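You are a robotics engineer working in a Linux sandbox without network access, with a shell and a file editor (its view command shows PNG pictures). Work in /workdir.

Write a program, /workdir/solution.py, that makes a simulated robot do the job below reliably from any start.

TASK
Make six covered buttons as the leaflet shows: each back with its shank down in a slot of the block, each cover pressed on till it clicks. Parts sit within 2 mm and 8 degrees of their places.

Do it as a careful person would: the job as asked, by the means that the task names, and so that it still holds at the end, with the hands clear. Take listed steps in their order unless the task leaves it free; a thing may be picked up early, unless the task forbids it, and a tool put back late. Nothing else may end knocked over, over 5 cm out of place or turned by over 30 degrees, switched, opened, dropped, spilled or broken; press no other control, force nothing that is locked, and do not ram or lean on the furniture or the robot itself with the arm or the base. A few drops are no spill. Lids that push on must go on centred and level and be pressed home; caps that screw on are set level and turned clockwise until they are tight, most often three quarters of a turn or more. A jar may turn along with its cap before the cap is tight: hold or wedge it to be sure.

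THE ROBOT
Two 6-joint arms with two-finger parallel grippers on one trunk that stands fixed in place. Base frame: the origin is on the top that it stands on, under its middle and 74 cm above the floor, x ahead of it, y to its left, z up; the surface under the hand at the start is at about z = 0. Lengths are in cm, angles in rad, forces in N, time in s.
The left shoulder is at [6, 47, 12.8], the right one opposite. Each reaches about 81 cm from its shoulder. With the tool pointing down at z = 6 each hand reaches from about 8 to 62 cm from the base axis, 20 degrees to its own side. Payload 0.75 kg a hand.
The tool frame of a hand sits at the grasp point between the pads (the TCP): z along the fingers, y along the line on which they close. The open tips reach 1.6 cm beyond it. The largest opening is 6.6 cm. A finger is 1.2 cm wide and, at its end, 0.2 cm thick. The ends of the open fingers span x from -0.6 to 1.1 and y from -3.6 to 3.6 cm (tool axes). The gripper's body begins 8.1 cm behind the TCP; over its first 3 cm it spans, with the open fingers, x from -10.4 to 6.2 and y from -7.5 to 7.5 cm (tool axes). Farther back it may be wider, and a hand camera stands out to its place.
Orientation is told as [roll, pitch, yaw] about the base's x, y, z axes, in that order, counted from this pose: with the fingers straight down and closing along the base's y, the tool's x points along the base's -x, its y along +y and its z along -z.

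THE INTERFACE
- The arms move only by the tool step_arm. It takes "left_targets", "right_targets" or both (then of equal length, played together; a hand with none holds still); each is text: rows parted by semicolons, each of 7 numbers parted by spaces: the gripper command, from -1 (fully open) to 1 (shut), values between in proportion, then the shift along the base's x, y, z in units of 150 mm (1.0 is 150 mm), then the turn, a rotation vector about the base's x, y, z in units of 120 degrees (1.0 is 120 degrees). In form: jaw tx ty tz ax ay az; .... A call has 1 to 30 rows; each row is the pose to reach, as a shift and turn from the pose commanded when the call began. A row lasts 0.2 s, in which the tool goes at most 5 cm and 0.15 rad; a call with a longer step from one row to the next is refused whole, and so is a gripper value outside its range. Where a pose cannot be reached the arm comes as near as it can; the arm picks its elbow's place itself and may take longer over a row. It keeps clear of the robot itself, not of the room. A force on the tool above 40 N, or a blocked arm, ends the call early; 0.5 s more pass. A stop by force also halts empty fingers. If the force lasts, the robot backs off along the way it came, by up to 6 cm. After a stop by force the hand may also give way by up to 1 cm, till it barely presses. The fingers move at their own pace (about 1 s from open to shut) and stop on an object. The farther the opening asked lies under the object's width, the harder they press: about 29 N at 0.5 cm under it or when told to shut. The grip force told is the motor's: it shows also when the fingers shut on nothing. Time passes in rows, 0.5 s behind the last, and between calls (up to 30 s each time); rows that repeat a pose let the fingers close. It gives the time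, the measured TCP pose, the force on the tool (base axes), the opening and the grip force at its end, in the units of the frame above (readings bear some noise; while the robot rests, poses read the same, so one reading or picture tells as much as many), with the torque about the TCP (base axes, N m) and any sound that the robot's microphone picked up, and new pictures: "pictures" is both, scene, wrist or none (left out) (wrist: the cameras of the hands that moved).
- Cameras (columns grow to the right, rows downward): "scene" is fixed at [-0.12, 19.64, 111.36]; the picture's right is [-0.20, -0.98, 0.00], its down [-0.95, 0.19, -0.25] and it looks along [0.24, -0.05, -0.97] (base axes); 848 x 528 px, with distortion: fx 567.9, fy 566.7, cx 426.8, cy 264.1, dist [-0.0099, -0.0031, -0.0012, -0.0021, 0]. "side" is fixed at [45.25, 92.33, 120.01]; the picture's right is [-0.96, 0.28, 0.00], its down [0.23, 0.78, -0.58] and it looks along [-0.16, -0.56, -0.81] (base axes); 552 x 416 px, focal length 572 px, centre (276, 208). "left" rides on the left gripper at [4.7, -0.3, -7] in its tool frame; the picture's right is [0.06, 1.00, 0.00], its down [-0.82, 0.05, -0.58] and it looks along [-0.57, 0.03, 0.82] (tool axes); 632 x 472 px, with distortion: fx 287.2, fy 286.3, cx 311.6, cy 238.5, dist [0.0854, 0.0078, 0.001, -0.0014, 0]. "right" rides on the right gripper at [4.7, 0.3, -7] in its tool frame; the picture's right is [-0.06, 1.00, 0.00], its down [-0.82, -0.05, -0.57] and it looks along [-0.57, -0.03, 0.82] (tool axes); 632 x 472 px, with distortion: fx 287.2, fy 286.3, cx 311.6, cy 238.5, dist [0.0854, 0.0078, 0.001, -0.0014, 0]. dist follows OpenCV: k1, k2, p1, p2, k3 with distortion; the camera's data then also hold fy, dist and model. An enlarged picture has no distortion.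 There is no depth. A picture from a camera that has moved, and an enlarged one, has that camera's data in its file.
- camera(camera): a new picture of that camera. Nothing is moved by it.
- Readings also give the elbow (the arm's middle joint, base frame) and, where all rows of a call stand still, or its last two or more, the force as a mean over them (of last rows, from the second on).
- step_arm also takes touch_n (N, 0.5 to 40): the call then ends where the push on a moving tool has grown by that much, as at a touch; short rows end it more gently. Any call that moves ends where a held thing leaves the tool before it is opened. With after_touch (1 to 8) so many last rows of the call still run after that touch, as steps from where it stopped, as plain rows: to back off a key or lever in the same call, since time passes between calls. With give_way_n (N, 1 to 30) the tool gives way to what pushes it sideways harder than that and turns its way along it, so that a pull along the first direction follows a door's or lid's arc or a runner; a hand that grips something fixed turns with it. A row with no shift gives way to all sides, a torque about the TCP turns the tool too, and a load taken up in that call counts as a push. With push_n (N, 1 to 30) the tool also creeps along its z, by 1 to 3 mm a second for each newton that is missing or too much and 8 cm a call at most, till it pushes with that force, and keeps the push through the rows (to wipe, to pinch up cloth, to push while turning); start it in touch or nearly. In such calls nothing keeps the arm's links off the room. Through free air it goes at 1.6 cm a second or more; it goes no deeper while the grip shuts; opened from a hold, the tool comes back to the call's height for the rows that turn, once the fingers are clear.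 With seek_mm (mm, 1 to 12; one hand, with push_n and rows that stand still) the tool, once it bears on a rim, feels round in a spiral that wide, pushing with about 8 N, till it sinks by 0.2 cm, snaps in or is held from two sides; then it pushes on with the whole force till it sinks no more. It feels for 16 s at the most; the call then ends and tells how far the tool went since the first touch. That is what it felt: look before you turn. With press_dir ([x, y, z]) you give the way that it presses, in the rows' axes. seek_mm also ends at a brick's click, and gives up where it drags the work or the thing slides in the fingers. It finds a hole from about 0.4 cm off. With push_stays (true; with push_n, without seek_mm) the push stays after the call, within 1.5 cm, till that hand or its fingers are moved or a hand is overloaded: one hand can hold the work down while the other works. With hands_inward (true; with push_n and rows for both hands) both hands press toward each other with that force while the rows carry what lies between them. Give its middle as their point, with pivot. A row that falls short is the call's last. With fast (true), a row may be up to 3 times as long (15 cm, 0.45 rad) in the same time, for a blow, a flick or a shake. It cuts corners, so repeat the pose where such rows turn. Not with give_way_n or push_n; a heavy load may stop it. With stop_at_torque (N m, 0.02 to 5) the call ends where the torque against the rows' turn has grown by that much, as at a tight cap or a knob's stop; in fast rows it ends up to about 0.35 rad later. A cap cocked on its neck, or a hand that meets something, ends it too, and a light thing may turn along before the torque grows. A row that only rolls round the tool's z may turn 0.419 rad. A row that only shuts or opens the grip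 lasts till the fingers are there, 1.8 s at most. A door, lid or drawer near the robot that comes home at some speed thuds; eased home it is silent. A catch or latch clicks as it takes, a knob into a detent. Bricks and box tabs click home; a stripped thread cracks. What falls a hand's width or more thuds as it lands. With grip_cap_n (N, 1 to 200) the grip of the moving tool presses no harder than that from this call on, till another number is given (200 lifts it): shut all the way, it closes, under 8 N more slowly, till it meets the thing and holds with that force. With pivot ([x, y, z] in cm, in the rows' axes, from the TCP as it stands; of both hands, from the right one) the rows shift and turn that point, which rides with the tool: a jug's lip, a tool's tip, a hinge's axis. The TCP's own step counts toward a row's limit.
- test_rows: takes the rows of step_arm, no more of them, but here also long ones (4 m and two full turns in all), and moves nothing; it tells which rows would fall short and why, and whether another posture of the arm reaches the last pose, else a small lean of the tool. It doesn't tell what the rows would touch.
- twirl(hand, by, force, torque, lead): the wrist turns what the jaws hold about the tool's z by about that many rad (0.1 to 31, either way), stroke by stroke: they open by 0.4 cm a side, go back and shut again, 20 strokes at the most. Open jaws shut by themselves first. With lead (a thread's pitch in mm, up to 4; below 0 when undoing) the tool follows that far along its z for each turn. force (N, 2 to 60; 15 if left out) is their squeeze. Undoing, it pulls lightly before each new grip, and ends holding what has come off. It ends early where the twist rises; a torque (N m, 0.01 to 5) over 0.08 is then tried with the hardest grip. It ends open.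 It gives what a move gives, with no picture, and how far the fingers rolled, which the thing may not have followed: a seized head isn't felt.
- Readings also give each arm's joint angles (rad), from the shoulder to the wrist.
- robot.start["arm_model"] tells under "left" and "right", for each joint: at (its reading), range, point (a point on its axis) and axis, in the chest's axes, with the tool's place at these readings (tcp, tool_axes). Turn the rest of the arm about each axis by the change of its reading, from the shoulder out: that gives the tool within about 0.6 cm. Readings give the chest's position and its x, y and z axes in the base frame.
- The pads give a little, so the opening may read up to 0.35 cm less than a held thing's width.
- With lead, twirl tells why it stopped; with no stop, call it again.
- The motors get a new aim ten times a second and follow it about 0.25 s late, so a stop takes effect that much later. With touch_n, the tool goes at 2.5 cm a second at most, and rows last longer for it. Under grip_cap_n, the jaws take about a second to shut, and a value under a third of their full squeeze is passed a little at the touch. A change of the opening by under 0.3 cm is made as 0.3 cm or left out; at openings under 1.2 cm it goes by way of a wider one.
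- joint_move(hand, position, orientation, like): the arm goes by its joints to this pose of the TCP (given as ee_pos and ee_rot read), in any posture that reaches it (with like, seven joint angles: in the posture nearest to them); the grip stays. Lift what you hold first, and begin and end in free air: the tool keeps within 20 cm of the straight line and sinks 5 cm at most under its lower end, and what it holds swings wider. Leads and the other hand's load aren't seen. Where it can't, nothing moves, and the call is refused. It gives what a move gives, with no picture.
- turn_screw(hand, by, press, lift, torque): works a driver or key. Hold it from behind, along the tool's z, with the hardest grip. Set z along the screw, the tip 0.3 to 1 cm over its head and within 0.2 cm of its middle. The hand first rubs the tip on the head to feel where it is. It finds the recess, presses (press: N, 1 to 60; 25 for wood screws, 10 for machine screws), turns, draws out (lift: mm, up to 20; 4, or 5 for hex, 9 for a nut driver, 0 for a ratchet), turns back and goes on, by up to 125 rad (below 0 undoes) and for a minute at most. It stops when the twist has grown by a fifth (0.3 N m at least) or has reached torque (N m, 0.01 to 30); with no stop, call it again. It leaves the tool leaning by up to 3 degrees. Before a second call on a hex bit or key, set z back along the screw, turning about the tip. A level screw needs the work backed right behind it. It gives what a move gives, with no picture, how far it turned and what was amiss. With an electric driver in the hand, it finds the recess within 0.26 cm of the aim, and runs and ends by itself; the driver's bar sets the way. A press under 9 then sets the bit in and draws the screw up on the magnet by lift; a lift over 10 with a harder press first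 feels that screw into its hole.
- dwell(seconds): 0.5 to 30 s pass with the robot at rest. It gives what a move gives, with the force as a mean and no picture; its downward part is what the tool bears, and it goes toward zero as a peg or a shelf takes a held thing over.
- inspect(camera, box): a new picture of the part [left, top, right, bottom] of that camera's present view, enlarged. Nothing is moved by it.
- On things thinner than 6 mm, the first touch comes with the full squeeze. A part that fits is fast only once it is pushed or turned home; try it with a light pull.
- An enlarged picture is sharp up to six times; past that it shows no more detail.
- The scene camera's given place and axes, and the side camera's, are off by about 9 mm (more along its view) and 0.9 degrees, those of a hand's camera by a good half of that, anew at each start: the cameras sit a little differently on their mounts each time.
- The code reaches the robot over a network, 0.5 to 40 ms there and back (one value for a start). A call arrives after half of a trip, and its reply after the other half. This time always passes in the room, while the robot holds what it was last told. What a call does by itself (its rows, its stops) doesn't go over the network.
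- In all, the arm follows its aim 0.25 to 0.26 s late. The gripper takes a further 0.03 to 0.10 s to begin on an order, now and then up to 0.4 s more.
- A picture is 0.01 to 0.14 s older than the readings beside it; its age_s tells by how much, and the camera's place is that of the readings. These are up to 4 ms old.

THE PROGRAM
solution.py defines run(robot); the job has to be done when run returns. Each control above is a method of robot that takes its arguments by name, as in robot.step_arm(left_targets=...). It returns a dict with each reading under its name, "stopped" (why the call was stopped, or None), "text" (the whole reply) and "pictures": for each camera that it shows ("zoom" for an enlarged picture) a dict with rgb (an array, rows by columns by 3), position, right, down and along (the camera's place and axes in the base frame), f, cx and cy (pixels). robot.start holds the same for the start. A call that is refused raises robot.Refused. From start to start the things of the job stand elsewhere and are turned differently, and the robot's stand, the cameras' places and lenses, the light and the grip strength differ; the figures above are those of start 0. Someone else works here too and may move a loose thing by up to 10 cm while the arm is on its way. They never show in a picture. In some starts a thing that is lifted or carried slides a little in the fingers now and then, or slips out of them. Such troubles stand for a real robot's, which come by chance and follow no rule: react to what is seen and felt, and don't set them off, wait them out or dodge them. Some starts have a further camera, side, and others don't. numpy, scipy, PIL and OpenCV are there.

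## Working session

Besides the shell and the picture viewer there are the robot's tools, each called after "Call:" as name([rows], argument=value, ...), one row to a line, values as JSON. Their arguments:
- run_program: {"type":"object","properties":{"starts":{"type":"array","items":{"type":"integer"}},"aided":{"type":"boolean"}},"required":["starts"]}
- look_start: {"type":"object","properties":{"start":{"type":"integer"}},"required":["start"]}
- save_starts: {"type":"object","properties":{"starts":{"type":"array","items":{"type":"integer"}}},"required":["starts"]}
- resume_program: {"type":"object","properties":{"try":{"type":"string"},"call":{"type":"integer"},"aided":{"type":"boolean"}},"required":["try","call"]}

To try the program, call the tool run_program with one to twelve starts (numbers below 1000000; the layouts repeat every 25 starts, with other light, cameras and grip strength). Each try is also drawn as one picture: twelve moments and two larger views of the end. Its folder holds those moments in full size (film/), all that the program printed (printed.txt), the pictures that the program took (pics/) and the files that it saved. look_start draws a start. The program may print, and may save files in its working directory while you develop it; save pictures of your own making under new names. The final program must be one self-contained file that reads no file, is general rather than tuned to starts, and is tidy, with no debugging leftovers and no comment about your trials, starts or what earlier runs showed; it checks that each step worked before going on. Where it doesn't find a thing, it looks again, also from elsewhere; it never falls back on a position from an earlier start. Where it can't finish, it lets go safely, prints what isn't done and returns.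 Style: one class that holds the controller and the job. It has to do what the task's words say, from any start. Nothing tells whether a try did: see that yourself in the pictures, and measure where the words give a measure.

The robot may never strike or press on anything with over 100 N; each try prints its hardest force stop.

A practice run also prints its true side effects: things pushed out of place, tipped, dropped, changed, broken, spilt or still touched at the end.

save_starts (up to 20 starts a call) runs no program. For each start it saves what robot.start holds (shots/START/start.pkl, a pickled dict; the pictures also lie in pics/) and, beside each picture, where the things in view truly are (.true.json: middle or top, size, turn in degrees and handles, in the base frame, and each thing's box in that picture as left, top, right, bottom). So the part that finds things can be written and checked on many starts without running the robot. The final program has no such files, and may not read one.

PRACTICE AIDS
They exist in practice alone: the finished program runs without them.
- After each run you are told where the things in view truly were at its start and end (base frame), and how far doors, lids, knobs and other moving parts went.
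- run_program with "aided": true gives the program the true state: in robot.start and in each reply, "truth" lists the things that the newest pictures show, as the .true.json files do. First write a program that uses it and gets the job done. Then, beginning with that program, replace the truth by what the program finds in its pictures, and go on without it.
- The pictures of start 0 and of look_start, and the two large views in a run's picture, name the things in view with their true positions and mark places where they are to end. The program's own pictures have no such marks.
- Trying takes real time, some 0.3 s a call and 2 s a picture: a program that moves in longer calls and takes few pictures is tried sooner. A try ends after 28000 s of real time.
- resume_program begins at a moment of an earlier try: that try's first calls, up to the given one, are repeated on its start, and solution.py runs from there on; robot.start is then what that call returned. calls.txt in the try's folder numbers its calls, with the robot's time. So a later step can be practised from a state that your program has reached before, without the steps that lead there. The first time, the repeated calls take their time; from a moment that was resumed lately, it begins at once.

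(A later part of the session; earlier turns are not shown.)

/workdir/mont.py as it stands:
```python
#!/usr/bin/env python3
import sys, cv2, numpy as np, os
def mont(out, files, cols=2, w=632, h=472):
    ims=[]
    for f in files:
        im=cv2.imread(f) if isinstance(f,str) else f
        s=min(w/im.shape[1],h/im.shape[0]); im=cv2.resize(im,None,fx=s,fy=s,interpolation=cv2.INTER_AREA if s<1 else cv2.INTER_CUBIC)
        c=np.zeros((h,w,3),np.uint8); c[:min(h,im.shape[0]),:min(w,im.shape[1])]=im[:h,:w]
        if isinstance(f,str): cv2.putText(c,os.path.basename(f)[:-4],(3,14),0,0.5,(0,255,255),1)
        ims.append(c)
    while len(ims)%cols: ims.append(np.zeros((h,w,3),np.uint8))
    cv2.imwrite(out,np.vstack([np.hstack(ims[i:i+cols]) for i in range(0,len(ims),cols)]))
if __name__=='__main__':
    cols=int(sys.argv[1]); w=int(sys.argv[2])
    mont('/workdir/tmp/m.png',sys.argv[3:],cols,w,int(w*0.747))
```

```bash
cd /workdir && cat src/40_job.py
```

```text
    # ------------------------------------------------------------------ taking and putting down

    def elbow_room(self, points, ignored=None):
        """How far points near the table are, on the level, from the parts, posts and edges that rise above them."""
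        tops = [(part.pose[:3, 3], RADIUS[part.kind]) for part in self.loose if part is not ignored]
        tops += [(self.seat(kind, slot)[:3, 3], RADIUS[kind]) for slot, kind in self.filled.items()]
        tops += [(post - 0.6 * Z, 1.2) for board in self.boards[1:] for post in carry(board.pose, POSTS)]
        heights = points[..., 2]
        gaps = [np.where(heights < top[2] + 0.8, norm((points - top)[..., :2], axis=-1) - radius, 99)
                for top, radius in tops]
        return np.min([*gaps, np.where(heights < BLOCK_TOP, self.from_block(points), 99),
                       np.where(heights < BOARD_TOP, self.from_boards(points), 99)], axis=0)

    def room_at(self, point, ignored=None):
        """The radius of the free and even ground round a point."""
        spot = np.array([*point[:2], self.ground(point)])
        return min(self.elbow_room(spot, ignored), self.from_block(spot), abs(self.from_boards(spot)))

    def plan_grasp(self, hand, part, pitches=PITCHES):
        """The cost and the tool pose of the best grasp of a part by its rim, the hand pitched by one of these."""
        shape, now = SHAPES[part.kind], self.where(hand)
        ground = self.ground(part.pose[:3, 3])
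        foot = carry(part.pose, [*self.body(part.kind, 0), -shape.height * Z])[:, 2].min()
        fingers = np.vstack([(FINGER + (RADIUS[part.kind] + 0.75) * Y) * [1, side, 1] for side in (-1, 1)])
        failed = [pose for pose in self.failed_grasps if apart(pose, part.pose) < 4]
        options = []
        for angle in np.arange(24) * np.pi / 12:
            turned = part.pose @ frame(turn(angle * Z), -shape.grip * Z)
            across, closing = turned[:3, :2].T
            cost = 6 * abs(closing[2]) + 1.5 * abs(np.sin(angle)) * (part.kind in BACKS)
            cost += sum(1.5 * max(0, -across @ pose[:3, 0]) + abs(closing @ pose[:3, 1]) for pose in failed)
            cost += 0.3 * (1 + across @ now[:3, 0]) * (apart(now, part.pose) < 6)
            leans = grid(pitches, [0, -0.1, 0.1, -np.arctan2(closing[2], turned[2, 2])])
            poses = [turned @ frame(turn(side * X) @ turn(pitch * Y) @ DOWN) @ shift(-PADS) for pitch, side in leans]
            poses = [shift(np.clip(foot + 0.25 - carry(pose, fingers)[:, 2].min(), 0, 0.25) * Z) @ pose
                     for pose in poses]
            points = np.array([carry(pose, fingers) for pose in poses])
            rooms = np.minimum(self.elbow_room(np.maximum(points, [-99, -99, ground]), part),
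                               6 * (points[..., 2] - foot)).min(1)
            for (pitch, side), room, pose in zip(np.abs(leans), np.maximum(rooms, -1), poses):
                cramped = 2 * max(0, 1.3 - room) + 12 * max(0, 0.3 - room)
                options.append((cost + 3 * pitch + 6 * pitch**2 + 8 * np.sqrt(side) + cramped, pose))
        return self.easiest(hand, options)

    def holds(self, hand):
        held = self.arms[hand].held
        return bool(held) and abs(self.state[hand + "_finger_gap"] + 0.1 - 2 * RADIUS[held.kind]) < 0.45

    def bears(self, hand):
        """Tells whether the tool rests on something more heavily than friction could make it seem."""
        return self.state[hand + "_contact_force"][2] > 13

    def descend(self, hand, grasp):
        """Brings the open fingers gently down to a grasp; tells whether they got there."""
        above = grasp @ shift(-1.3 * Z)
        self.move(hand, above, 0.35, within=0.25)
        if (self.where(hand) - above)[2, 3] > 0.45:
            return False
        self.move(hand, grasp @ shift(-0.15 * Z), 0.25)
        pushed = 0
        for _ in range(6):
            miss = (grasp - self.where(hand))[:3, 3]
            miss[2] *= not 0 < miss[2] < 0.15
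            if self.bears(hand) or pushed > 1.2:
                self.nudge(hand, 0.15 * Z)
                break
            if abs(miss @ grasp[:3, 1]) < 0.07 and norm(miss) < 0.14 or norm(miss) > 1:
                break
            step = np.maximum(0.8 * miss, [-1, -1, -0.3])
            pushed -= step[2]
            self.nudge(hand, step)
        return (self.where(hand) - grasp)[2, 3] < 0.35

    def pick(self, hand, part, pitches=PITCHES):
        """Looks at a part from close by, grips it by its rim and lifts it."""
        def settled(pose):
            """An upturned back's tilt shows badly; it lies flat unless it has something to lean on."""
            flat = tilt_of(pose) < 0.25 or self.room_at(pose[:3, 3], part) > RADIUS[part.kind]
            return levelled(pose) if part.kind in UPTURNED and flat else pose

        def planned():
            pose = self.plan_grasp(hand, part, pitches)[1]
            if pose is None:
                raise Setback(f"the {part.kind} is out of the {hand} hand's reach")
            return pose

        arm = self.arms[hand]
        self.make_way_for(hand)
        self.travel(hand, shift(4.5 * Z) @ planned(), FREE_HEIGHT)
        part = self.recognise(hand, part)
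        part.pose = settled(part.pose)
        grasp, arm.gap = planned(), 2 * RADIUS[part.kind] + 1.5
        self.travel(hand, grasp @ shift(-2 * Z), CARRY_HEIGHT)
        pose = self.refit(self.look(hand), part.kind, part.pose)
        if pose is None:
            raise Setback(f"the {part.kind} is gone from under the hand")
        if not self.descend(hand, settled(pose) @ inv(part.pose) @ grasp):
            raise Setback(f"the fingers do not get down beside the {part.kind}")
        arm.held = Record(kind=part.kind, pose=inv(self.where(hand)) @ settled(pose))
        self.set_gap(hand, 0)
        if not self.holds(hand):
            self.release(hand)
            raise Setback(f"the fingers did not close on the {part.kind}")
        self.loose = [other for other in self.loose if other is not part]
        self.move(hand, shift(1.6 * Z) @ self.where(hand), 0.5)

    def release(self, hand):
        arm = self.arms[hand]
        gap, arm.held = 2 * RADIUS[arm.held.kind] + 1.3, None
        self.set_gap(hand, gap)
        self.move(hand, shift(2.5 * Z) @ self.where(hand))

    def free_place(self, hand, tool, near=None):
        """A free, even place that the left hand reaches, with room for the tool at this pose relative to it."""
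        options = []
        near, pull = (self.where(hand), 0.02) if near is None else (near, 2.0)
        for spot in grid(np.arange(12, 44, 1.5), np.arange(-10, 62 if hand == "left" else 16, 1.5), [0]):
            spot[2], room = self.ground(spot), self.room_at(spot)
            reach = norm((spot - self.arms["left"].shoulder)[:2])
            if room > 2.6 and reach < 63:
                faults = [4.6 - room, reach - 56, 32 - reach, spot[2], 15 - norm(spot)]
                cost = np.maximum(faults, 0) @ [1.5, 0.5, 0.2, 3, 0.3]
                options += [(cost + pull * apart(shift(spot), near), frame(turn(yaw * Z), spot) @ tool)
                            for yaw in np.arange(12) * np.pi / 6]
        pose = self.easiest(hand, options)[1]
        if pose is None:
            raise Setback("there is no free place on the table")
        return pose @ inv(tool)

    def touch_down(self, hand, goal):
        """Takes the held part to about this tool pose and lowers it till the arm is held up; gives by how much."""
        self.travel(hand, shift(2.5 * Z) @ goal, CARRY_HEIGHT)
        if not self.holds(hand):
            raise Setback(f"the {self.arms[hand].held.kind} has slipped")
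        self.move(hand, shift(1.2 * Z) @ goal, 0.25)
        start = self.where(hand)[2, 3]
        for step in range(1, 13):
            self.nudge(hand, -0.22 * Z)
            lag = self.where(hand)[2, 3] - start + 0.22 * step
            if lag > 0.3 or self.bears(hand):
                return lag
        return 0.0

    def lay_down(self, hand, near=None):
        """Puts the held part down at a free place."""
        held = self.arms[hand].held
        tool = shift(SHAPES[held.kind].height * Z) @ inv(held.pose)
        lag = self.touch_down(hand, self.free_place(hand, tool, near) @ tool)
        self.nudge(hand, (lag - 0.1) * Z)
        part = Record(kind=held.kind, pose=levelled(self.where(hand) @ held.pose), merit=1.0)
        self.note([part])
        self.release(hand)
        return part

    def take(self, part):
        """Gets a part into the left hand; where that can't reach it, the right one passes it over the table."""
        costs = {hand: self.plan_grasp(hand, part)[0] + 1.5 * (hand == "right") for hand in HANDS}
        hand = min(costs, key=costs.get)
        if costs[hand] == np.inf:
            self.failed_grasps.append(part.pose)
            raise Setback(f"neither hand reaches the {part.kind}")
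        try:
            self.pick(hand, part)
        except Setback:
            self.failed_grasps.append(self.where(hand))
            raise
        askew = abs(self.arms[hand].held.pose[1, 2]) > 0.2
        if hand == "right" or askew:
            self.pick("left", self.lay_down(hand))

    def turn_over(self):
        """Regrips an upturned back from one side, stands it on its rim and draws it over in a light grip."""
        kind = upright(self.arms["left"].held.kind)
        taking = frame(turn(0.62 * Y) @ DOWN, 0.6 * Z) @ shift(-PADS)
        standing = frame(turn(-0.95 * Y) @ DOWN, [1.5, 0, RADIUS[kind]]) @ shift(-PADS)
        self.pick("left", self.lay_down("left", self.free_place("left", taking)), [0.62])
        place = self.free_place("left", standing)
        self.touch_down("left", place @ standing)
        self.set_gap("left", 0, squeeze=2)
        self.nudge("left", -1.3 * place[:3, 0] - 0.4 * Z, 6)
        self.release("left")
        self.note([Record(kind=kind, pose=shift(1.4 * Z) @ place, merit=1.0)])

    def choose(self, kind):
        """The most promising loose part of a kind, whichever way up."""
        def failures(part):
            return sum(apart(pose, part.pose) < 4 for pose in self.failed_grasps)

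        def candidates():
            return [part for part in self.loose if upright(part.kind) == kind]

        if not any(failures(part) < (3 if part.merit > SURE else 1) for part in candidates()):
            self.sweep(kind)
        if not candidates():
            raise Setback(f"no {kind} is to be seen")
        return min(candidates(), key=lambda part: (failures(part), part.merit < SURE, apart(part.pose, self.block)))

    def fetch(self, kind):
        """Gets a part of this kind into the left hand, the right way up."""
        for _ in range(3):
            self.take(self.choose(kind))
            if self.arms["left"].held.kind == kind:
                return
            self.turn_over()
        raise Setback(f"the {kind} does not turn over")

    # ------------------------------------------------------------------ assembling

    def feel_in(self, slot):
        """Centres the held part just over its seat and touches down lightly; tells whether it went in."""
        held = self.arms["left"].held
        foot = -SHAPES[held.kind].height * Z
        depth = 0.8 if held.kind in BACKS else 0.7

        def miss():
            return carry(self.where("left") @ held.pose, foot) - carry(self.seat(held.kind, slot), foot + depth * Z)

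        for _ in range(3):
            for _ in range(8):
                *level, height = miss()
                if norm(level) < 0.06 and height < 0.4:
                    break
                self.nudge("left", [*(-0.7 * np.array(level)), 0 if 0.08 < height < 0.35 else 0.22 - height])
            asked = 0.3
            self.nudge("left", -(miss()[2] + asked) * Z, 3)
            if miss()[2] > -0.22 and norm(miss()[:2]) < 0.16:
                self.nudge("left", -miss() * [1, 1, 0] - 0.22 * Z)
                asked += 0.22
            if miss()[2] < -0.22 or self.clicked:
                self.nudge("left", (asked - depth - 0.1) * Z, 3)
                return True
            self.nudge("left", (asked + 0.2) * Z)
        return False

    def insert(self, slot):
        """Sets the held back into a slot, or the held cover onto the back there, and lets go."""
        arm = self.arms["left"]
        kind = arm.held.kind

        def goal(lift, yaw):
            return shift(lift * Z) @ self.seat(kind, slot) @ frame(turn(yaw * Z)) @ inv(arm.held.pose)

        def measure():
            view = self.look("left")
            pose = self.refit(view, kind, self.where("left") @ arm.held.pose)
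            if pose is None or not self.holds("left"):
                raise Setback(f"the {kind} does not sit well in the fingers")
            arm.held.pose = inv(self.where("left")) @ pose
            self.track_block(view)

        yaws = np.arange(0, 2 * np.pi, np.pi if kind in BACKS else np.pi / 12)
        yaw = min(yaws, key=lambda yaw: self.strain("left", goal(0, yaw)))
        self.travel("left", goal(2.8, yaw), CARRY_HEIGHT)
        measure()
        self.clicked = False
        for _ in range(4):
            if self.strain("left", goal(0, yaw)) == np.inf:
                raise Setback(f"the {kind} can't be set in as it is held")
            self.move("left", goal(1.4, yaw))
            measure()
            if self.feel_in(slot):
                if self.clicked and kind in COVERS:
                    self.pressed.add(slot)
                return self.release("left")
        raise Setback(f"the {kind} does not go in")

    def press(self, kind, slot, rise):
        """Presses on the middle of a cover with the shut fingers, harder and harder till it clicks."""
        top, now = self.seat(kind, slot)[:3, 3] + rise * Z, self.where("left")
        poses = [frame(turn(yaw * Z) @ DOWN, top) @ shift(-TIPS) for yaw in np.arange(24) * np.pi / 12]
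        touch = self.easiest("left", [(0.3 * norm(turn_of(pose @ inv(now))), pose) for pose in poses])[1]
        if touch is None:
            raise Setback(f"the fingers can't be set on the {kind}")
        self.set_gap("left", 0)
        self.move("left", shift(0.7 * Z) @ touch, within=0.2)
        self.clicked = False
        self.nudge("left", (touch - self.where("left"))[:3, 3] - 0.3 * Z, 4)
        # Each joint is commanded as far beyond its place as its share of a straight push needs.
        q = self.joints("left", self.reading("left"))
        give = self.levers("left", q).T @ -Z / STIFFNESS
        pushes = [self.forward("left", q + force * give) for force in range(0, 33, 4)]
        for count in range(1, len(pushes)):
            clicked = self.clicked
            self.send("left", [pushes[count - 1]] + [pushes[count]] * 3)
            if clicked or apart(self.where("left"), touch) > 0.8:
                break
        self.send("left", pushes[count::-2] + pushes[:1])
        self.move("left", shift(2 * Z) @ touch)
        if self.clicked:
            self.pressed.add(slot)

    def do_step(self, kind, slot):
        if self.filled.get(slot) != kind and slot not in self.pressed:
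            for part in self.loose:
                if part.kind != kind and self.from_block(part.pose[:3, 3]) < 0 and part.merit > 0.7:
                    if apart(part.pose, self.seat(kind, slot)) < RADIUS[kind] + RADIUS[part.kind] + 1.5:
                        self.take(part)
                        self.lay_down("left")
            self.fetch(kind)
            self.insert(slot)
        rise = self.check_slot(kind, slot)
        if rise is not None and not self.is_done(kind, slot):
            self.press(kind, slot, rise)
            rise = self.check_slot(kind, slot)
        if not self.is_done(kind, slot):
            raise Setback(f"the {kind} is not home")

    def is_done(self, kind, slot):
        return slot in self.filled if kind in BACKS else slot in self.pressed and self.filled.get(slot) == kind

    def let_go(self):
        """Empties both hands, putting down what they still hold."""
        for hand, arm in self.arms.items():
            if arm.held:
                self.set_gap(hand, 0)
                if self.state[hand + "_finger_gap"] > 0.5:
                    self.lay_down(hand)
                else:
                    self.release(hand)

    def attempt(self, action, *arguments):
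        """Tells whether an action came to its end."""
        try:
            action(*arguments)
        except (Setback, self.robot.Refused) as trouble:
            print(f"Setback: {trouble}.")
            return False
        return True

    def make_buttons(self):
        """Works through the steps, and takes stock at first, after each setback and at the end."""
        tries, surveyed = dict.fromkeys(STEPS, 0), False
        while surveyed or any(self.attempt(self.let_go) and self.attempt(self.survey) for _ in range(5)):
            steps = [(kind, slot) for kind, slot in STEPS if not self.is_done(kind, slot)
                     and tries[kind, slot] < TRIES and (kind in BACKS or slot in self.filled)]
            if not steps:
                break
            tries[steps[0]] += 1
            surveyed = self.attempt(self.do_step, *steps[0]) and len(steps) > 1
        self.attempt(self.let_go)
        for hand in HANDS:
            self.attempt(self.park, hand)
        undone = [f"{kind} (slot {slot + 1})" for kind, slot in STEPS if not self.is_done(kind, slot)]
        print("Not done: " + ", ".join(undone) if undone else "All six buttons are made.")


def run(robot):
    ButtonMaker(robot).make_buttons()
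```

```bash
cd /workdir && sed -n 15,156p runs/025_start844312/log.txt | cut -c1-220
```

```text
22  plan_grasp(left, large back[14.13  8.62  1.5 ]t0y97m0.93) -> (0.01, [14.17  8.29  2.3 ]t0y-83) 
22  plan_grasp(right, large back[14.13  8.62  1.5 ]t0y97m0.93) -> (0.03, [14.08  8.94  2.3 ]t0y97) 
22  pick(left, large back[14.13  8.62  1.5 ]t0y97m0.93) @122s
22   plan_grasp(left, large back[14.13  8.62  1.5 ]t0y97m0.93, (0, -0.15, 0.15, -0.30, 0.30, -0.45, 0.45, -0.60, 0.60)) -> (0.01, [14.17  8.29  2.3 ]t0y-83) 
25   glance(left, [14.13  8.62  1.5 ], 8) -> () 
26   pick(left, large back[14.13  8.62  1.5 ]t0y97m0.93) SETBACK the large back is not where it was seen pic15 gaps 6.6 6.6
26 survey() @135s
29  find_block(pic16, (15, -10), (48, 38)) -> [26.95 12.63  4.76]t1y0 
36 survey() ->  (yellow cover[14.42 -7.63  1.4 ]t0y-0m0.97, small back[39.38 54.46  1.5 ]t0y-6m0.97, orange cover[ 48.59 -13.46   1.4 ]t0y-0m0.97, green cover[ 24.19 -19.62   2.2 ]t0y-0m0.95, small back[16.39 32.19  1.5 
      TRUTH 
36 do_step(large back, 2) @175s
36  plan_grasp(left, large back[16.64 15.83  1.5 ]t0y83m0.82) -> (0.04, [16.6  15.51  2.3 ]t0y-97) 
36  plan_grasp(right, large back[16.64 15.83  1.5 ]t0y83m0.82) -> (2.44, [16.63 15.77  2.34]t17y83) 
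36  pick(left, large back[16.64 15.83  1.5 ]t0y83m0.82) @175s
36   plan_grasp(left, large back[16.64 15.83  1.5 ]t0y83m0.82, (0, -0.15, 0.15, -0.30, 0.30, -0.45, 0.45, -0.60, 0.60)) -> (0.04, [16.6  15.51  2.3 ]t0y-97) 
39   glance(left, [16.64 15.83  1.5 ], 8) -> (upturned large back[16.75 15.88  1.35]t21y-0m0.84) 
39   plan_grasp(left, upturned large back[16.75 15.88  1.35]t0y-1m0.84, (0, -0.15, 0.15, -0.30, 0.30, -0.45, 0.45, -0.60, 0.60)) -> (0.03, [16.83 15.56  2.55]t0y-76) 
41   refit(pic25, upturned large back, [16.75 15.88  1.35]t0y-1) -> [16.75 15.89  1.32]t21y-1 
44   nudge(left, [ 0.04 -0.04 -0.13]) ->  [16.79 15.62  2.56]t0y-76
45   set_gap(left, 0) ->  3.77 [16.79 15.61  2.52]t0y-76 room 10.5
46  turn_over() @192s
46   lay_down(left, [15.  15.5  0. ]t0y-90) @193s
49    nudge(left, [-0.   -0.   -0.22]) ->  [15.   15.19  3.07]t0y-75
50    nudge(left, [-0.   -0.   -0.22]) ->  [15.01 15.23  2.81]t0y-75
51    nudge(left, [-0.   -0.   -0.22]) ->  [14.98 15.29  2.53]t1y-75
52    nudge(left, [-0.   -0.   -0.22]) ->  [14.98 15.28  2.51]t1y-75
53    nudge(left, [-0.   -0.   -0.22]) ->  [14.98 15.28  2.51]t1y-75
54    nudge(left, [0.   0.   0.28]) ->  [14.99 15.28  2.52]t1y-75
55    set_gap(left, 5.30) ->  5.27 [15.02 15.28  2.53]t1y-75 room 9.0
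56   lay_down(left, [15.  15.5  0. ]t0y-90) -> upturned large back[14.94 15.55  1.28]t0y-0m1.00 
56   pick(left, upturned large back[14.94 15.55  1.28]t0y-0m1.00, (0.62)) @207s
56    plan_grasp(left, upturned large back[14.94 15.55  1.28]t0y-0m1.00, (0.62)) -> (4.17, [15.21 14.56  2.14]t36y-75) 
58    glance(left, [14.94 15.55  1.28], 8) -> (large back[14.53 15.58  1.09]t24y85m0.75) 
58    plan_grasp(left, large back[14.53 15.58  1.09]t24y85m0.75, (0.62)) -> (5.03, [14.6  16.37  1.83]t12y85) 
61    refit(pic27, large back, [14.53 15.58  1.09]t24y85) -> [15.17 15.59  1.81]t24y87 
64    nudge(left, [-0.11 -0.16 -0.05]) ->  [15.14 16.32  2.63]t12y86
65    set_gap(left, 0) ->  3.84 [14.97 16.28  2.58]t12y86 room 12.4
69   nudge(left, [-0.   -0.   -0.22]) ->  [15.73 15.5   3.96]t54y-0
70   nudge(left, [-0.   -0.   -0.22]) ->  [15.71 15.54  3.74]t54y-0
71   nudge(left, [-0.   -0.   -0.22]) ->  [15.7  15.46  3.54]t54y-0
72   nudge(left, [-0.   -0.   -0.22]) ->  [15.7  15.55  3.28]t54y-0
73   nudge(left, [-0.   -0.   -0.22]) ->  [15.71 15.5   3.11]t54y-0
74   nudge(left, [-0.   -0.   -0.22]) ->  [15.72 15.47  2.77]t53y-0
75   nudge(left, [-0.   -0.   -0.22]) ->  [15.7  15.51  2.65]t53y-1
76   nudge(left, [-0.   -0.   -0.22]) ->  [15.7  15.57  2.43]t53y-1
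77   nudge(left, [-0.   -0.   -0.22]) ->  [15.8  15.62  2.07]t53y-0
78   nudge(left, [-0.   -0.   -0.22]) ->  [15.78 15.64  1.94]t53y-0
79   nudge(left, [-0.   -0.   -0.22]) ->  [15.77 15.55  1.94]t53y-1
80   nudge(left, [-0.   -0.   -0.22]) ->  [15.79 15.5   1.94]t53y-1
81   set_gap(left, 0) ->  3.94 [15.8  15.47  1.63]t52y-1 room 1.5
82   nudge(left, [-1.3 -0.  -0.4], 6) ->  [14.37 15.45  1.18]t53y-3
83   set_gap(left, 5.30) ->  5.27 [14.35 15.49  1.16]t53y-3 room -0.5
84  plan_grasp(left, large back[15.  15.5  1.4]t0y-0m1.00) -> (0.25, [15.33 15.5   2.2 ]t0y-0) 
84  plan_grasp(right, large back[15.  15.5  1.4]t0y-0m1.00) -> (2.90, [14.98 15.43  2.24]t17y75) 
84  pick(left, large back[15.  15.5  1.4]t0y-0m1.00) @242s
84   plan_grasp(left, large back[15.  15.5  1.4]t0y-0m1.00, (0, -0.15, 0.15, -0.30, 0.30, -0.45, 0.45, -0.60, 0.60)) -> (0.25, [15.33 15.5   2.2 ]t0y-0) 
86   glance(left, [15.  15.5  1.4], 8) -> (upturned large back[15.06 14.41  0.99]t1y0m0.94) 
86   plan_grasp(left, upturned large back[15.06 14.41  0.99]t0y0m0.94, (0, -0.15, 0.15, -0.30, 0.30, -0.45, 0.45, -0.60, 0.60)) -> (0.11, [15.38 14.32  2.19]t0y-15) 
88   refit(pic29, upturned large back, [15.06 14.41  0.99]t0y0) -> [15.09 14.39  0.96]t0y0 
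91   set_gap(left, 0) ->  3.74 [15.47 14.32  2.22]t0y-15 room 8.7
92  turn_over() @253s
92   lay_down(left, [15. 14.  0.]t0y-90) @254s
95    nudge(left, [-0.   -0.   -0.22]) ->  [15.12 13.83  2.92]t1y-75
96    nudge(left, [-0.   -0.   -0.22]) ->  [15.15 13.79  2.67]t1y-75
97    nudge(left, [-0.   -0.   -0.22]) ->  [15.13 13.88  2.39]t1y-75
98    nudge(left, [-0.   -0.   -0.22]) ->  [15.13 13.88  2.23]t1y-75
99    nudge(left, [-0.   -0.   -0.22]) ->  [15.18 13.75  2.23]t1y-75
100    nudge(left, [-0.   -0.   -0.22]) ->  [15.18 13.75  2.21]t1y-75
101    nudge(left, [-0.   -0.   -0.22]) ->  [15.18 13.77  2.13]t1y-75
102    nudge(left, [0.   0.   0.31]) ->  [15.18 13.77  2.15]t1y-75
103    set_gap(left, 5.30) ->  5.34 [15.19 13.78  2.15]t1y-75 room 7.9
104   lay_down(left, [15. 14.  0.]t0y-90) -> upturned large back[15.02 14.13  0.87]t0y-60m1.00 
104   pick(left, upturned large back[15.02 14.13  0.87]t0y-60m1.00, (0.62)) @268s
104    plan_grasp(left, upturned large back[15.02 14.13  0.87]t0y-60m1.00, (0.62)) -> (4.20, [15.02 13.1   1.72]t36y-90) 
106    glance(left, [15.02 14.13  0.87], 8) -> (upturned large back[14.67 14.22  0.3 ]t5y-0m0.91) 
106    plan_grasp(left, upturned large back[14.67 14.22  0.3 ]t0y-0m0.91, (0.62)) -> (4.25, [14.67 13.19  1.16]t36y-90) 
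108    refit(pic31, upturned large back, [14.67 14.22  0.3 ]t0y-0) -> [14.67 14.27  0.18]t3y-0 
111    set_gap(left, 0) ->  3.84 [14.69 13.26  1.11]t36y-90 room 2.7
115   nudge(left, [-0.   -0.   -0.22]) ->  [15.63 13.95  3.83]t54y-0
116   nudge(left, [-0.   -0.   -0.22]) ->  [15.65 13.97  3.59]t54y-0
117   nudge(left, [-0.   -0.   -0.22]) ->  [15.64 13.99  3.41]t54y-0
118   nudge(left, [-0.   -0.   -0.22]) ->  [15.67 13.99  3.17]t54y-0
119   nudge(left, [-0.   -0.   -0.22]) ->  [15.66 14.03  2.87]t54y-0
120   nudge(left, [-0.   -0.   -0.22]) ->  [15.64 13.94  2.66]t53y-0
121   nudge(left, [-0.   -0.   -0.22]) ->  [15.68 13.98  2.53]t53y-0
122   nudge(left, [-0.   -0.   -0.22]) ->  [15.65 14.04  2.17]t53y-0
123   nudge(left, [-0.   -0.   -0.22]) ->  [15.68 14.04  2.02]t53y-0
124   nudge(left, [-0.   -0.   -0.22]) ->  [15.69 14.03  2.  ]t53y-0
125   nudge(left, [-0.   -0.   -0.22]) ->  [15.71 14.02  1.98]t53y-1
126   set_gap(left, 0) ->  3.94 [15.68 13.96  1.74]t53y-1 room 1.4
127   nudge(left, [-1.3 -0.  -0.4], 6) ->  [14.39 13.95  1.16]t54y-3
128   set_gap(left, 5.30) ->  5.3 [14.35 14.06  1.12]t54y-3 room -0.7
129  plan_grasp(left, large back[15.  14.   1.4]t0y-0m1.00) -> (0.25, [15.33 14.    2.2 ]t0y-0) 
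129  plan_grasp(right, large back[15.  14.   1.4]t0y-0m1.00) -> (2.56, [14.95 13.95  2.24]t17y45) 
129  pick(left, large back[15.  14.   1.4]t0y-0m1.00) @303s
129   plan_grasp(left, large back[15.  14.   1.4]t0y-0m1.00, (0, -0.15, 0.15, -0.30, 0.30, -0.45, 0.45, -0.60, 0.60)) -> (0.25, [15.33 14.    2.2 ]t0y-0) 
131   glance(left, [15.  14.   1.4], 8) -> (large back[13.6  12.41  1.61]t24y-10m0.85) 
131   plan_grasp(left, large back[13.6  12.41  1.61]t24y-10m0.85, (0, -0.15, 0.15, -0.30, 0.30, -0.45, 0.45, -0.60, 0.60)) -> (5.63, [13.53 12.66  2.69]t24y33) 
133   refit(pic33, large back, [13.6  12.41  1.61]t24y-10) -> [12.91 13.    1.23]t22y-11 
136   nudge(left, [ 0.03 -0.13 -0.06]) ->  [12.86 13.42  2.34]t22y31
137   nudge(left, [ 0.02 -0.14 -0.02]) ->  [12.87 13.41  2.34]t22y31
138   nudge(left, [ 0.01 -0.14 -0.02]) ->  [12.86 13.33  2.35]t22y30
139   nudge(left, [0.   0.   0.15]) ->  [12.84 13.07  2.46]t22y31
140   set_gap(left, 0) ->  3.74 [12.84 13.07  2.46]t22y31 room 5.3
141  insert(2) @316s
144   refit(pic34, large back, [31.08  6.57  5.09]t2y-179) -> [30.89  6.7   5.11]t2y-179 
144   track_block(pic34) ->  [28.08 13.27  2.  ]t0y1 [ 0.    0.   -0.18] [ 2.47  3.19 -0.64] held large back[0.26 0.01 1.16]t2y45m0.00
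146   refit(pic35, large back, [31.22  6.48  4.13]t0y-180) -> [31.22  6.48  4.12]t1y-180 
146   track_block(pic35) ->  [28.06 13.26  2.  ]t0y1 [ 0.    0.   -0.22] [ 2.4   3.16 -0.64] held large back[0.26 0.01 1.16]t2y45m0.00
147    nudge(left, (0.01, 0.00, -0.25)) ->  [30.93  6.36  5.02]t2y-135
148    nudge(left, (0.07, -0.07, 0)) ->  [31.02  6.36  4.82]t2y-135
149    nudge(left, (0.01, -0.07, 0.16)) ->  [30.99  6.3   5.06]t2y-135
150    nudge(left, [-0.  -0.  -0.6], 3) ->  [31.03  6.26  4.61]t2y-135
151    nudge(left, [-0.01  0.01 -0.22]) ->  [30.99  6.32  4.26]t2y-135
152    nudge(left, [-0.   -0.   -0.38], 3) ->  [30.97  6.35  3.88]t2y-135
152   feel_in(2) -> True 
153   set_gap(left, 5.30) ->  5.34 [30.96  6.39  3.73]t3y-135 room 6.5
154  check_slot(large back, 2) @332s
156   track_block(pic36) ->  [28.1  13.33  2.  ]t0y0 [ 0.    0.   -0.24] [ 2.49  3.29 -0.64] held None
156   refit(pic36, large back, [31.23  6.54  2.8 ]t0y0) -> [31.19  6.59  2.7 ]t1y0 
156  check_slot(large back, 2) -> -0.10 
156 do_step(large back, 1) @334s
156  plan_grasp(left, large back[15.  14.   1.4]t0y-0m1.00) -> (0.13, [15.33 14.    2.2 ]t0y-0) 
156  plan_grasp(right, large back[15.  14.   1.4]t0y-0m1.00) -> (2.56, [14.95 13.95  2.24]t17y45) 
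156  pick(left, large back[15.  14.   1.4]t0y-0m1.00) @334s
156   plan_grasp(left, large back[15.  14.   1.4]t0y-0m1.00, (0, -0.15, 0.15, -0.30, 0.30, -0.45, 0.45, -0.60, 0.60)) -> (0.13, [15.33 14.    2.2 ]t0y-0) 
159   glance(left, [15.  14.   1.4], 8) -> () 
160   pick(left, large back[15.  14.   1.4]t0y-0m1.00) SETBACK the large back is not where it was seen pic38 gaps 6.6 6.6
160 survey() @341s
163  find_block(pic39, (15, -10), (48, 38)) -> [26.95 12.63  4.75]t1y0 
170 survey() ->  (yellow cover[14.42 -7.63  1.4 ]t0y-0m0.97, orange cover[ 48.59 -13.46   1.4 ]t0y-0m0.97, small back[39.38 54.46  1.5 ]t0y-6m0.97, green cover[ 24.19 -19.62   2.2 ]t0y-0m0.96, small back[16.39 32.19  1.5
      TRUTH 
170 do_step(large back, 1) @382s
170  plan_grasp(left, large back[32.16 39.    2.3 ]t0y91m0.93) -> (0.42, [32.17 38.67  3.1 ]t0y-89) 
170  plan_grasp(right, large back[32.16 39.    2.3 ]t0y91m0.93) -> (inf, None) 
170  pick(left, large back[32.16 39.    2.3 ]t0y91m0.93) @382s
170   plan_grasp(left, large back[32.16 39.    2.3 ]t0y91m0.93, (0, -0.15, 0.15, -0.30, 0.30, -0.45, 0.45, -0.60, 0.60)) -> (0.42, [32.17 38.67  3.1 ]t0y-89) 
173   glance(left, [32.16 39.    2.3 ], 8) -> (large back[32.64 38.7   2.34]t1y91m0.88) 
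173   plan_grasp(left, large back[32.64 38.7   2.34]t1y91m0.88, (0, -0.15, 0.15, -0.30, 0.30, -0.45, 0.45, -0.60, 0.60)) -> (1.36, [32.65 38.36  3.14]t1y-89) 
175   refit(pic48, large back, [32.64 38.7   2.34]t1y91) -> [32.6  38.66  2.3 ]t1y91 
178   nudge(left, [-0.01  0.09 -0.29]) ->  [32.54 38.39  3.1 ]t1y-89
179   set_gap(left, 0) ->  3.84 [32.53 38.44  3.02]t1y-89 room 6.7
```

```bash
cd /workdir && cat src/30_survey.py
```

```text
    # ------------------------------------------------------------------ finding things

    def seat(self, kind, slot):
        """The pose of a part that is home at this slot."""
        return self.block @ shift(SLOTS[slot] + SHAPES[kind].seat * Z)

    def body(self, kind, margin):
        """Points that enclose a part, a back's shank left out."""
        radius = RADIUS[kind]
        rims = [(radius / 2, 0), (radius, -0.4), (radius, -1.4)] if kind in COVERS else [(radius, 0), (radius, -0.8)]
        return np.vstack([self.circle(height * Z, size + margin, 24)[:, :3] for size, height in rims])

    def outlook(self, hand, point, distance):
        """The cost and the pose for pointing the tool at a point from this far."""
        bearing = turn(self.to_polar(hand, frame(DOWN, point))[0] * Z)
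        return self.easiest(hand, [
            (3 * np.hypot(x, y), frame(bearing @ turn([x, y, 0]) @ turn(roll * Z) @ DOWN, point) @ shift(-distance * Z))
            for x, y, roll in grid([0, -0.25, 0.25], [0, 0.3, -0.25, -0.45, -0.65], np.arange(-2.4, 2.5, 0.6))])

    def calibrate(self, hand):
        """Finds the hand's camera from its fingers, and the hand's true pose from the block."""
        arm = self.arms[hand]
        for spot, distance in (([-2, 0, 0], 12), ([-4, -4, 0], 10), ([-5, 3, 0], 15), ([0, -7, 0], 8)):
            self.travel(hand, self.outlook(hand, carry(self.block, spot), distance)[1], FREE_HEIGHT)
            camera = self.find_fingers(self.look(hand))
            if camera is None:
                continue
            arm.camera, arm.calibrated = camera, hand == "right"
            seen = self.find_block(self.look(hand), self.block[:2, 3] - 7, self.block[:2, 3] + 7)
            if seen is not None and (hand == "left" or apart(seen, self.block) < 3.4):
                self.learn(hand, self.block @ inv(seen) @ self.where(hand))
                arm.calibrated = True
                break
        if not arm.calibrated:
            raise Setback(f"the {hand} camera does not make out its fingers and the block")
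        if hand == "left":
            # The arm knows places on the table better than the scene camera does.
            mend = shift(-arm.offset * [1, 1, 0])
            self.block, self.leaflet, self.scene_error = mend @ self.block, mend @ self.leaflet, mend @ self.scene_error
            arm.offset[:2] = 0

    def find_fixtures(self):
        """Clears the scene camera's view and finds the block, the leaflet and the boards."""
        self.park("right")
        self.park("left", 1.3)
        view = self.look_at("scene", grid([14, 48], [-6, 34], [BLOCK_TOP]))
        seen = self.find_block(view, [15, -10], [48, 38])
        if seen is not None:
            seen = self.at_height(view, levelled(seen), BLOCK_TOP)
            if self.block is None or apart(seen, self.block) > 1:
                self.block = seen
        if self.block is None:
            raise Setback("the block is not to be seen")
        view = self.look("scene")
        leaflet, self.boards = self.find_leaflet(view), self.find_boards(view)
        if leaflet is None and self.leaflet is None:
            raise Setback("the leaflet is not to be seen")
        self.leaflet = self.leaflet if leaflet is None else leaflet

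    def survey(self):
        """Takes stock of everything on the table and in the block."""
        self.find_fixtures()
        if not all(arm.calibrated for arm in self.arms.values()):
            for hand in HANDS:
                self.calibrate(hand)
                self.park(hand)
            self.find_fixtures()
        parts, size = [], np.ptp(AREA, axis=0) / [2, 3]
        for low in AREA[0] + size * grid(range(2), range(3)) - 2:
            high = low + size + 4
            view = self.look_at("scene", grid(*zip(low, high), [1.5]))
            for part in self.parts_in(view, low, high):
                top = self.ground(self.at_height(view, part.pose, 2)[:3, 3]) + min(1.5, SHAPES[part.kind].height)
                parts.append(changed(part, pose=self.at_height(view, levelled(part.pose), top)))
        self.loose = self.distinct(sorted(parts, key=merit_of, reverse=True))
        doubtful = [(kind, slot) for slot, kind in self.filled.items()
                    if all(apart(part.pose, self.seat(kind, slot)) > (1.2 if part.kind == kind else 3.5)
                           for part in self.loose)]
        self.note([])
        for kind, slot in STEPS[:len(SLOTS)]:
            others = [part for part in self.loose
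                      if part.kind not in BACKS or apart(part.pose, self.seat(kind, slot)) > 0.8]
            if len(others) < len(self.loose) and slot not in self.filled:
                self.loose = others
                doubtful.append((kind, slot))
        for kind, slot in doubtful:
            self.check_slot(kind, slot)

    def note(self, parts):
        """Brings the list of loose parts up to date; no back counts as upturned where none of its size is missing."""
        parts = [part for part in self.distinct(parts + self.loose)
                 if not any(upright(part.kind) == kind and apart(part.pose, self.seat(kind, slot)) < 2
                            for slot, kind in self.filled.items())]
        known = [part.kind for part in parts if part.merit > SURE]
        known += [kind for kind, slot in STEPS if slot in self.filled]
        self.loose = [part for part in parts if part.kind not in UPTURNED or known.count(upright(part.kind)) < 3]

    def glance(self, hand, point, span):
        """The parts that the hand's camera shows round a point."""
        parts = self.parts_in(self.look(hand), point[:2] - span, point[:2] + span, self.ground(point) + 1.7)
        self.note(parts)
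        return [part for part in self.loose if any(part is seen for seen in parts)]

    def recognise(self, hand, part):
        """Looks at a part that was seen before; it may turn out to lie the other way up or to lean steeply."""
        for seen in self.glance(hand, part.pose[:3, 3], 8):
            if upright(seen.kind) == upright(part.kind) and apart(seen.pose, part.pose) < 3:
                return seen
        view = self.look(hand)
        seen = max((self.search_near(view, part.kind, levelled(part.pose) @ frame(turn(0.6 * axis), 0.4 * Z))
                    for axis in (X, Y, -X, -Y)), key=merit_of)
        if seen.merit < SURE or not self.credible(view, [seen]):
            raise Setback(f"the {part.kind} is not where it was seen")
        self.note([seen])
        return seen

    def sweep(self, kind):
        """Looks for a part with the hands' cameras, first where the scene camera's view may be blocked."""
        beside_leaflet = carry(self.leaflet, grid([8], [-26, 26], [1]))
        for point in [*beside_leaflet, *grid([13], [0], [1]), *grid([32, 18, 48], range(-24, 67, 15), [1])]:
            hand = "left" if point[1] > 0 else "right"
            pose = self.outlook(hand, point, 12)[1]
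            if pose is not None:
                self.make_way_for(hand)
                self.travel(hand, pose, FREE_HEIGHT)
                if any(upright(part.kind) == kind for part in self.glance(hand, point, 16)):
                    return

    def make_way_for(self, hand):
        self.park(HANDS[hand == "left"])
        self.arms[hand].gap = OPEN

    def from_block(self, points):
        return outside(self.block, BLOCK_HALF, points)

    def from_boards(self, points):
        return np.min([outside(board.pose, board.half, points) for board in self.boards], axis=0, initial=99)

    def ground(self, point):
        return BLOCK_TOP if self.from_block(point) < 0 else BOARD_TOP * (self.from_boards(point) < 0)

    def track_block(self, view):
        """Corrects the hand's height and lean, and the block's place, by a picture of the left camera."""
        arm, tool = self.arms["left"], self.where("left")
        masked = changed(view, clear=view.clear.copy())
        if arm.held:
            self.hide(masked, carry(inv(arm.camera) @ arm.held.pose, self.body(arm.held.kind, 0.06)))
        fitted = self.fit_block(masked, self.block, 0.3)
        if fitted.share < 0.75:
            fitted = max(fitted, self.fit_block(masked, self.block, 0.9), key=lambda fit: fit.share)
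        if fitted.share < 0.5:
            raise Setback("the block is not where it was")
        pivot = shift(tool[:3, 3])
        mend = pivot @ frame(turn(swing(fitted.pose[:3, 2], Z))) @ inv(pivot)
        mend = shift((BLOCK_TOP - (mend @ fitted.pose)[2, 3]) * Z) @ mend
        self.block, view.pose = mend @ fitted.pose, mend @ view.pose
        self.learn("left", mend @ tool)

    def check_slot(self, kind, slot):
        """Looks whether this part sits in this slot; gives how high over home it sits, or None."""
        self.make_way_for("left")
        self.filled[slot] = kind
        now, middle = self.where("left"), self.seat(kind, slot)[:3, 3]
        slack = 1 if kind in BACKS else 1.8
        for distance in (6, 3.5):
            if norm((now[:3, 3] - middle)[:2]) < 2 and distance == 6:
                self.travel("left", shift((9 - now[2, 3]) * Z) @ now, 9)
            else:
                self.travel("left", self.outlook("left", middle, distance)[1], 9)
            view = self.look("left")
            self.track_block(view)
            seat = self.seat(kind, slot)
            seen = self.refit(view, kind, seat)
            if seen is not None and apart(seen, seat) < 0.2 * slack and tilt_of(seen) < 0.13 * slack:
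                if (seen - seat)[2, 3] < 0.35 * slack:
                    self.note([])
                    return (seen - seat)[2, 3]
        self.filled[slot] = next(back for back, place in STEPS if place == slot)
        if kind in BACKS:
            del self.filled[slot]
        self.note(self.parts_in(view, middle[:2] - 4, middle[:2] + 4, middle[2] + 0.5))
        return None
```

```bash
cd /workdir && cat pic.py && ./pic.py 3 632 025_start844312:24,25,26,27,28,32 && cat src/14_parts.py
```

```text
#!/usr/bin/env python3
# ./pic.py cols width run:no,no,... run:no
import sys,glob,cv2
from mont import mont
ims=[]
for a in sys.argv[3:]:
    r,ns=a.split(':'); F=sorted(glob.glob(f'/workdir/runs/{r}/pics/*zoom.png'),key=lambda f:int(f.split('/')[-1].split('_')[0]))
    for n in ns.split(','):
        im=cv2.imread(F[int(n)]); cv2.putText(im,f'{r}:{n}',(4,24),0,.8,(0,255,255),2); ims.append(im)
mont('/workdir/tmp/m.png',ims,int(sys.argv[1]),int(sys.argv[2]),int(int(sys.argv[2])*.747))

    # ------------------------------------------------------------------ backs and covers

    def spot_dashes(self, plan):
        """Level poses at dark dashes on a plain grey ground, as on the top of a back."""
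        dark = self.darkness(plan)
        labels, _ = ndimage.label(dark > 0.2)
        around = np.array([[x, y, 0] for x in (-0.5, 0.5) for y in (-0.7, -0.25, 0.25, 0.7)])
        for index, box in enumerate(ndimage.find_objects(labels), 1):
            mark = dark[box] * (labels[box] == index)
            points = (np.argwhere(mark > mark.max() / 2) + [box[0].start, box[1].start]) / plan.scale + plan.low
            if not 0.12 < len(points) / plan.scale**2 < 1.1:
                continue
            spread, axes = np.linalg.eigh(np.cov(points.T))
            width, length = np.sqrt(12 * np.abs(spread))
            if not (1.0 < length < 2.3 and width < length / 3.3):
                continue
            pose = frame(turn(np.arctan2(-axes[0, 1], axes[1, 1]) * Z), [*points.mean(0), plan.height])
            ground = self.sample(plan.rgb, ((carry(pose, around)[:, :2] - plan.low) * plan.scale)[:, ::-1])
            colour = np.median(ground, 0)
            plain = np.median(norm(ground - colour, axis=1)) < 0.2 * colour.max()
            if plain and np.ptp(colour) < 0.5 * colour.max() and colour.max() > 40:
                yield pose

    @staticmethod
    def spot_rings(plan, inner=0.15, outer=1.1):
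        """Level poses at the middles of concentric rings between these radii, as on the top of a cover."""
        along_x, along_y = np.gradient(np.log(plan.rgb + 12), axis=(0, 1))
        grain = ((along_x + 1j * along_y) ** 2).sum(2) * plan.clear
        grain /= np.abs(grain) + (0.45 / plan.scale) ** 2
        span = np.arange(-int(outer * plan.scale), int(outer * plan.scale) + 1) / plan.scale
        offset = span[:, None] + 1j * span
        band = (np.abs(offset) > inner) & (np.abs(offset) < outer)
        kernel = np.exp(2j * np.angle(offset)) * band / band.sum()
        score = sum(cv2.filter2D(part(grain).astype(np.float32), -1, part(kernel).astype(np.float32))
                    for part in (np.real, np.imag))
        peaks = (score > 0.27) & (score == ndimage.maximum_filter(score, int(2.5 * plan.scale)))
        for peak in np.argwhere(peaks):
            yield shift([*(peak / plan.scale + plan.low), plan.height])

    def part_outline(self, kind, eye, detail=2):
        radius = RADIUS[kind]
        if kind in BACKS:
            ends = [self.stroke([0.07, y, 0], [-0.07, y, 0], 12) for y in (-DASH_HALF[1], DASH_HALF[1])]
            levels = [[self.rectangle(0, *DASH_HALF, 0.09), *ends, self.circle(0, radius - 0.143, 90, FIRST_EDGE)],
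                      [], [self.circle(-0.159 * Z, radius, 90)]]
        elif kind in UPTURNED:
            levels = [[self.circle(0, radius - 0.02, 120)]]
        else:
            profile = np.array([[radius, -1.33], [radius, -0.61], [0.96 * radius, -0.4], [0.645 * radius, -0.13]])
            _, ring, border, look = PRINTS[kind]
            levels = [[self.circle(0, 0.139 * radius, 36), self.circle(-0.05 * Z, ring * radius, 48, WHITE_LINE),
                       self.circle(-0.135 * Z, border * radius, 60, look)], [self.silhouette(profile, eye, 120)], []]
        return np.vstack([rows for level in levels[:detail + 1] for rows in level])

    def fit_part(self, view, kind, pose):
        """Fits a part from a rough pose in the camera's frame."""
        scale = view.focal[0] / pose[2, 3]
        wide = (0.25, 0.15) if kind in COVERS else (0.5, 0.3)
        for detail, reaches in enumerate([wide, (0.15, 0.08), (0.05, 0.04)]):
            fitted = self.fit(view, pose, lambda eye: self.part_outline(kind, eye, detail),
                              [max(1.5, reach * scale) for reach in reaches],
                              (1.0, 0.15 if detail or kind in BACKS else 0.02), kind in BACKS)
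            pose = fitted.pose
        return fitted

    def cover_kinds(self, view, pose):
        """The covers whose colour could be the one seen at this pose (camera's frame), best first."""
        points = np.vstack([self.circle(-0.07 * radius**2 * Z, radius, 40)[:, :3]
                            for radius in np.arange(0.35, 1.55, 0.1)])
        pixels = self.project(view, carry(pose, points))
        colours = self.sample(view.rgb, pixels)[self.sample(view.clear, pixels) > 0.99]
        if len(colours) < 200:
            return []
        hue, saturation, value = cv2.cvtColor(colours[None] / 255, cv2.COLOR_RGB2HSV)[0].T
        telling = np.argsort(saturation * np.minimum(value / np.median(value), 1) - 0.15 * (value > 0.97))[-100:]
        burnt_white = ["yellow cover", "orange cover"] * int(np.median(colours[:, :2].min(1)) > 235)
        if np.median(saturation[telling]) < 0.2:
            return burnt_white
        mean = np.mean(np.exp(1j * np.radians(hue[telling])))
        misses = {kind: abs(np.angle(mean / np.exp(1j * np.radians(PRINTS[kind][0])), deg=True)) for kind in COVERS}
        limit = min(45, min(misses.values()) + 14)
        return [kind for kind in sorted(misses, key=misses.get) if misses[kind] < limit] + burnt_white

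    def search_part(self, view, kinds, pose, spare):
        """The part of one of these kinds that fits best near a pose, within about spare of its height."""
        guess, best = inv(view.pose) @ pose, Record(kind=None, pose=pose, merit=0.0)
        for (distance, *tilt), kind in product(VARIANTS, kinds):
            fitted = self.fit_part(view, kind, frame(guess[:3, :3] @ turn([*tilt, 0]), distance * guess[:3, 3]))
            found = view.pose @ fitted.pose
            merit = fitted.share - 0.1 * ((found - pose)[2, 3] / (spare + 0.06 * guess[2, 3])) ** 4
            if merit > best.merit and fitted.shown > 0.45 and found[2, 2] > 0.4:
                best = Record(kind=kind, pose=found, merit=merit)
            if best.merit > 0.87:
                break
        return best

    def flaws(self, view, back):
        """How far a back's face is from being plain and grey with, on its top, a dark dash."""
        def colours(points):
            return self.sample(view.rgb, self.pixels(view, carry(back.pose, points))) + 1

        points = grid(*[np.arange(-2, 2, 0.1)] * 2, [0])
        middle = [0.4, 1.05] if back.kind in BACKS else [0.8, 0.8]
        plain = (norm(points, axis=1) < RADIUS[back.kind] - 0.35) & (np.abs(points[:, :2]) > middle).any(1)
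        face = colours(points[plain] + 0.07 * np.array([[X], [-X], [Y], [-Y]]))
        roughness = np.percentile(np.ptp(face, axis=0).max(1) / (face.mean((0, 2)) + 30), 75)
        shade = np.median(face, (0, 1))
        if back.kind in UPTURNED:
            return 1.5 * roughness + 2 * max(0, np.ptp(shade) / shade.max() - 0.3)
        points = grid(np.arange(-0.7, 0.71, 0.05), np.arange(-1.05, 1.06, 0.05), [0])
        greys, dash = colours(points).mean(1), np.clip(0.5 + 5 * (DASH_HALF - np.abs(points[:, :2])).min(1), 0, 1)
        paleness = np.percentile(greys[dash == 1], 60) / shade.mean()
        likeness = -unit(greys - greys.mean()) @ unit(dash - dash.mean())
        return 1.5 * roughness + 0.7 * max(0, paleness - 0.6) + 0.88 - min(likeness, 0.95)

    def parts_in(self, view, low, high, height=1.8):
        """All backs and covers that a picture shows within an area at about this height."""
        plan = self.plan_view(view, low, high, height, 12)
        found = [self.search_part(view, BACKS, pose, 1.2) for pose in self.spot_dashes(plan)]
        for pose in self.spot_rings(plan):
            known = [part.kind for part in self.loose if part.kind in COVERS and apart(part.pose, pose) < 2]
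            kinds = dict.fromkeys(self.cover_kinds(view, inv(view.pose) @ pose) + known)
            found.append(self.search_part(view, kinds, pose, 1.2))
        parts = self.credible(view, found)
        taken = [self.at_height(view, part.pose, height - 0.8) for part in parts]
        plan = self.plan_view(view, low, high, height - 0.8, 12)
        found = [self.search_part(view, [kind], pose, 1.2) for kind, radius in UPTURNED.items()
                 for pose in self.spot_rings(plan, 0.86 * radius, 1.1 * radius)
                 if all(apart(pose, other) > 2 for other in taken)]
        return self.distinct(sorted(parts + self.credible(view, found), key=merit_of, reverse=True))

    def credible(self, view, parts):
        """Of fitted parts, those that bear a closer look."""
        parts = [part if part.kind in COVERS else changed(part, merit=part.merit - self.flaws(view, part))
                 for part in parts if part.kind and not self.is_mirage(view, part.kind, part.pose)]
        return [part for part in parts if part.merit > CREDIBLE]

    def is_mirage(self, view, kind, pose):
        """Tells whether what looks like a part is a piece of an arm's base, or an empty slot in its ring."""
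        place = self.at_height(view, pose, BLOCK_TOP)[:3, 3]
        like_slot = kind in UPTURNED or kind in BACKS and abs(pose[:3, 0] @ self.block[:3, 1]) < 0.15
        if like_slot and np.min(norm(carry(self.block, SLOTS) - place, axis=1)) < 0.8:
            return kind in UPTURNED or bool(view.hand) and abs(pose[2, 3] - BLOCK_TOP - SHAPES[kind].seat) > 0.6
        return any(norm((place - arm.shoulder)[:2]) < 12 for arm in self.arms.values())

    @staticmethod
    def distinct(parts):
        """Of parts that were seen at one place, the first."""
        return [part for index, part in enumerate(parts)
                if all(apart(part.pose, other.pose) > 2.0 for other in parts[:index])]

    @staticmethod
    def at_height(view, pose, height):
        """A pose moved along the camera's ray to this height."""
        ray = pose[:3, 3] - view.pose[:3, 3]
        return shift(ray * (height - pose[2, 3]) / ray[2]) @ pose

    def search_near(self, view, kind, pose):
        """The part of this kind that fits best within about 2 cm of a pose, in that pose's plane."""
        plan = self.plan_view(changed(view, pose=inv(pose) @ view.pose), [-2.5, -2.5], [2.5, 2.5], 0, 16)
        spots = [np.eye(4), *(self.spot_dashes(plan) if kind in BACKS else self.spot_rings(plan))]
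        return max((self.search_part(view, [kind], pose @ spot, 1.0) for spot in spots), key=merit_of)

    def refit(self, view, kind, pose):
        """The pose of a part that is known to lie near this one, turned as nearly like it as can be; or None."""
        fitted = self.fit_part(view, kind, inv(view.pose) @ pose)
        best = Record(kind=kind, pose=view.pose @ fitted.pose, merit=1.06 * fitted.share * (fitted.shown > 0.4))
        if best.merit < (0.95 if kind in COVERS else 0.86):
            best = max(best, self.search_near(view, kind, pose), key=merit_of)
        if best.merit < 0.62:
            return None
        x, y, _ = best.pose[:3, :3].T @ pose[:3, 0]
        return best.pose @ frame(turn((np.pi * (x < 0) if kind in BACKS else np.arctan2(y, x)) * Z))
```

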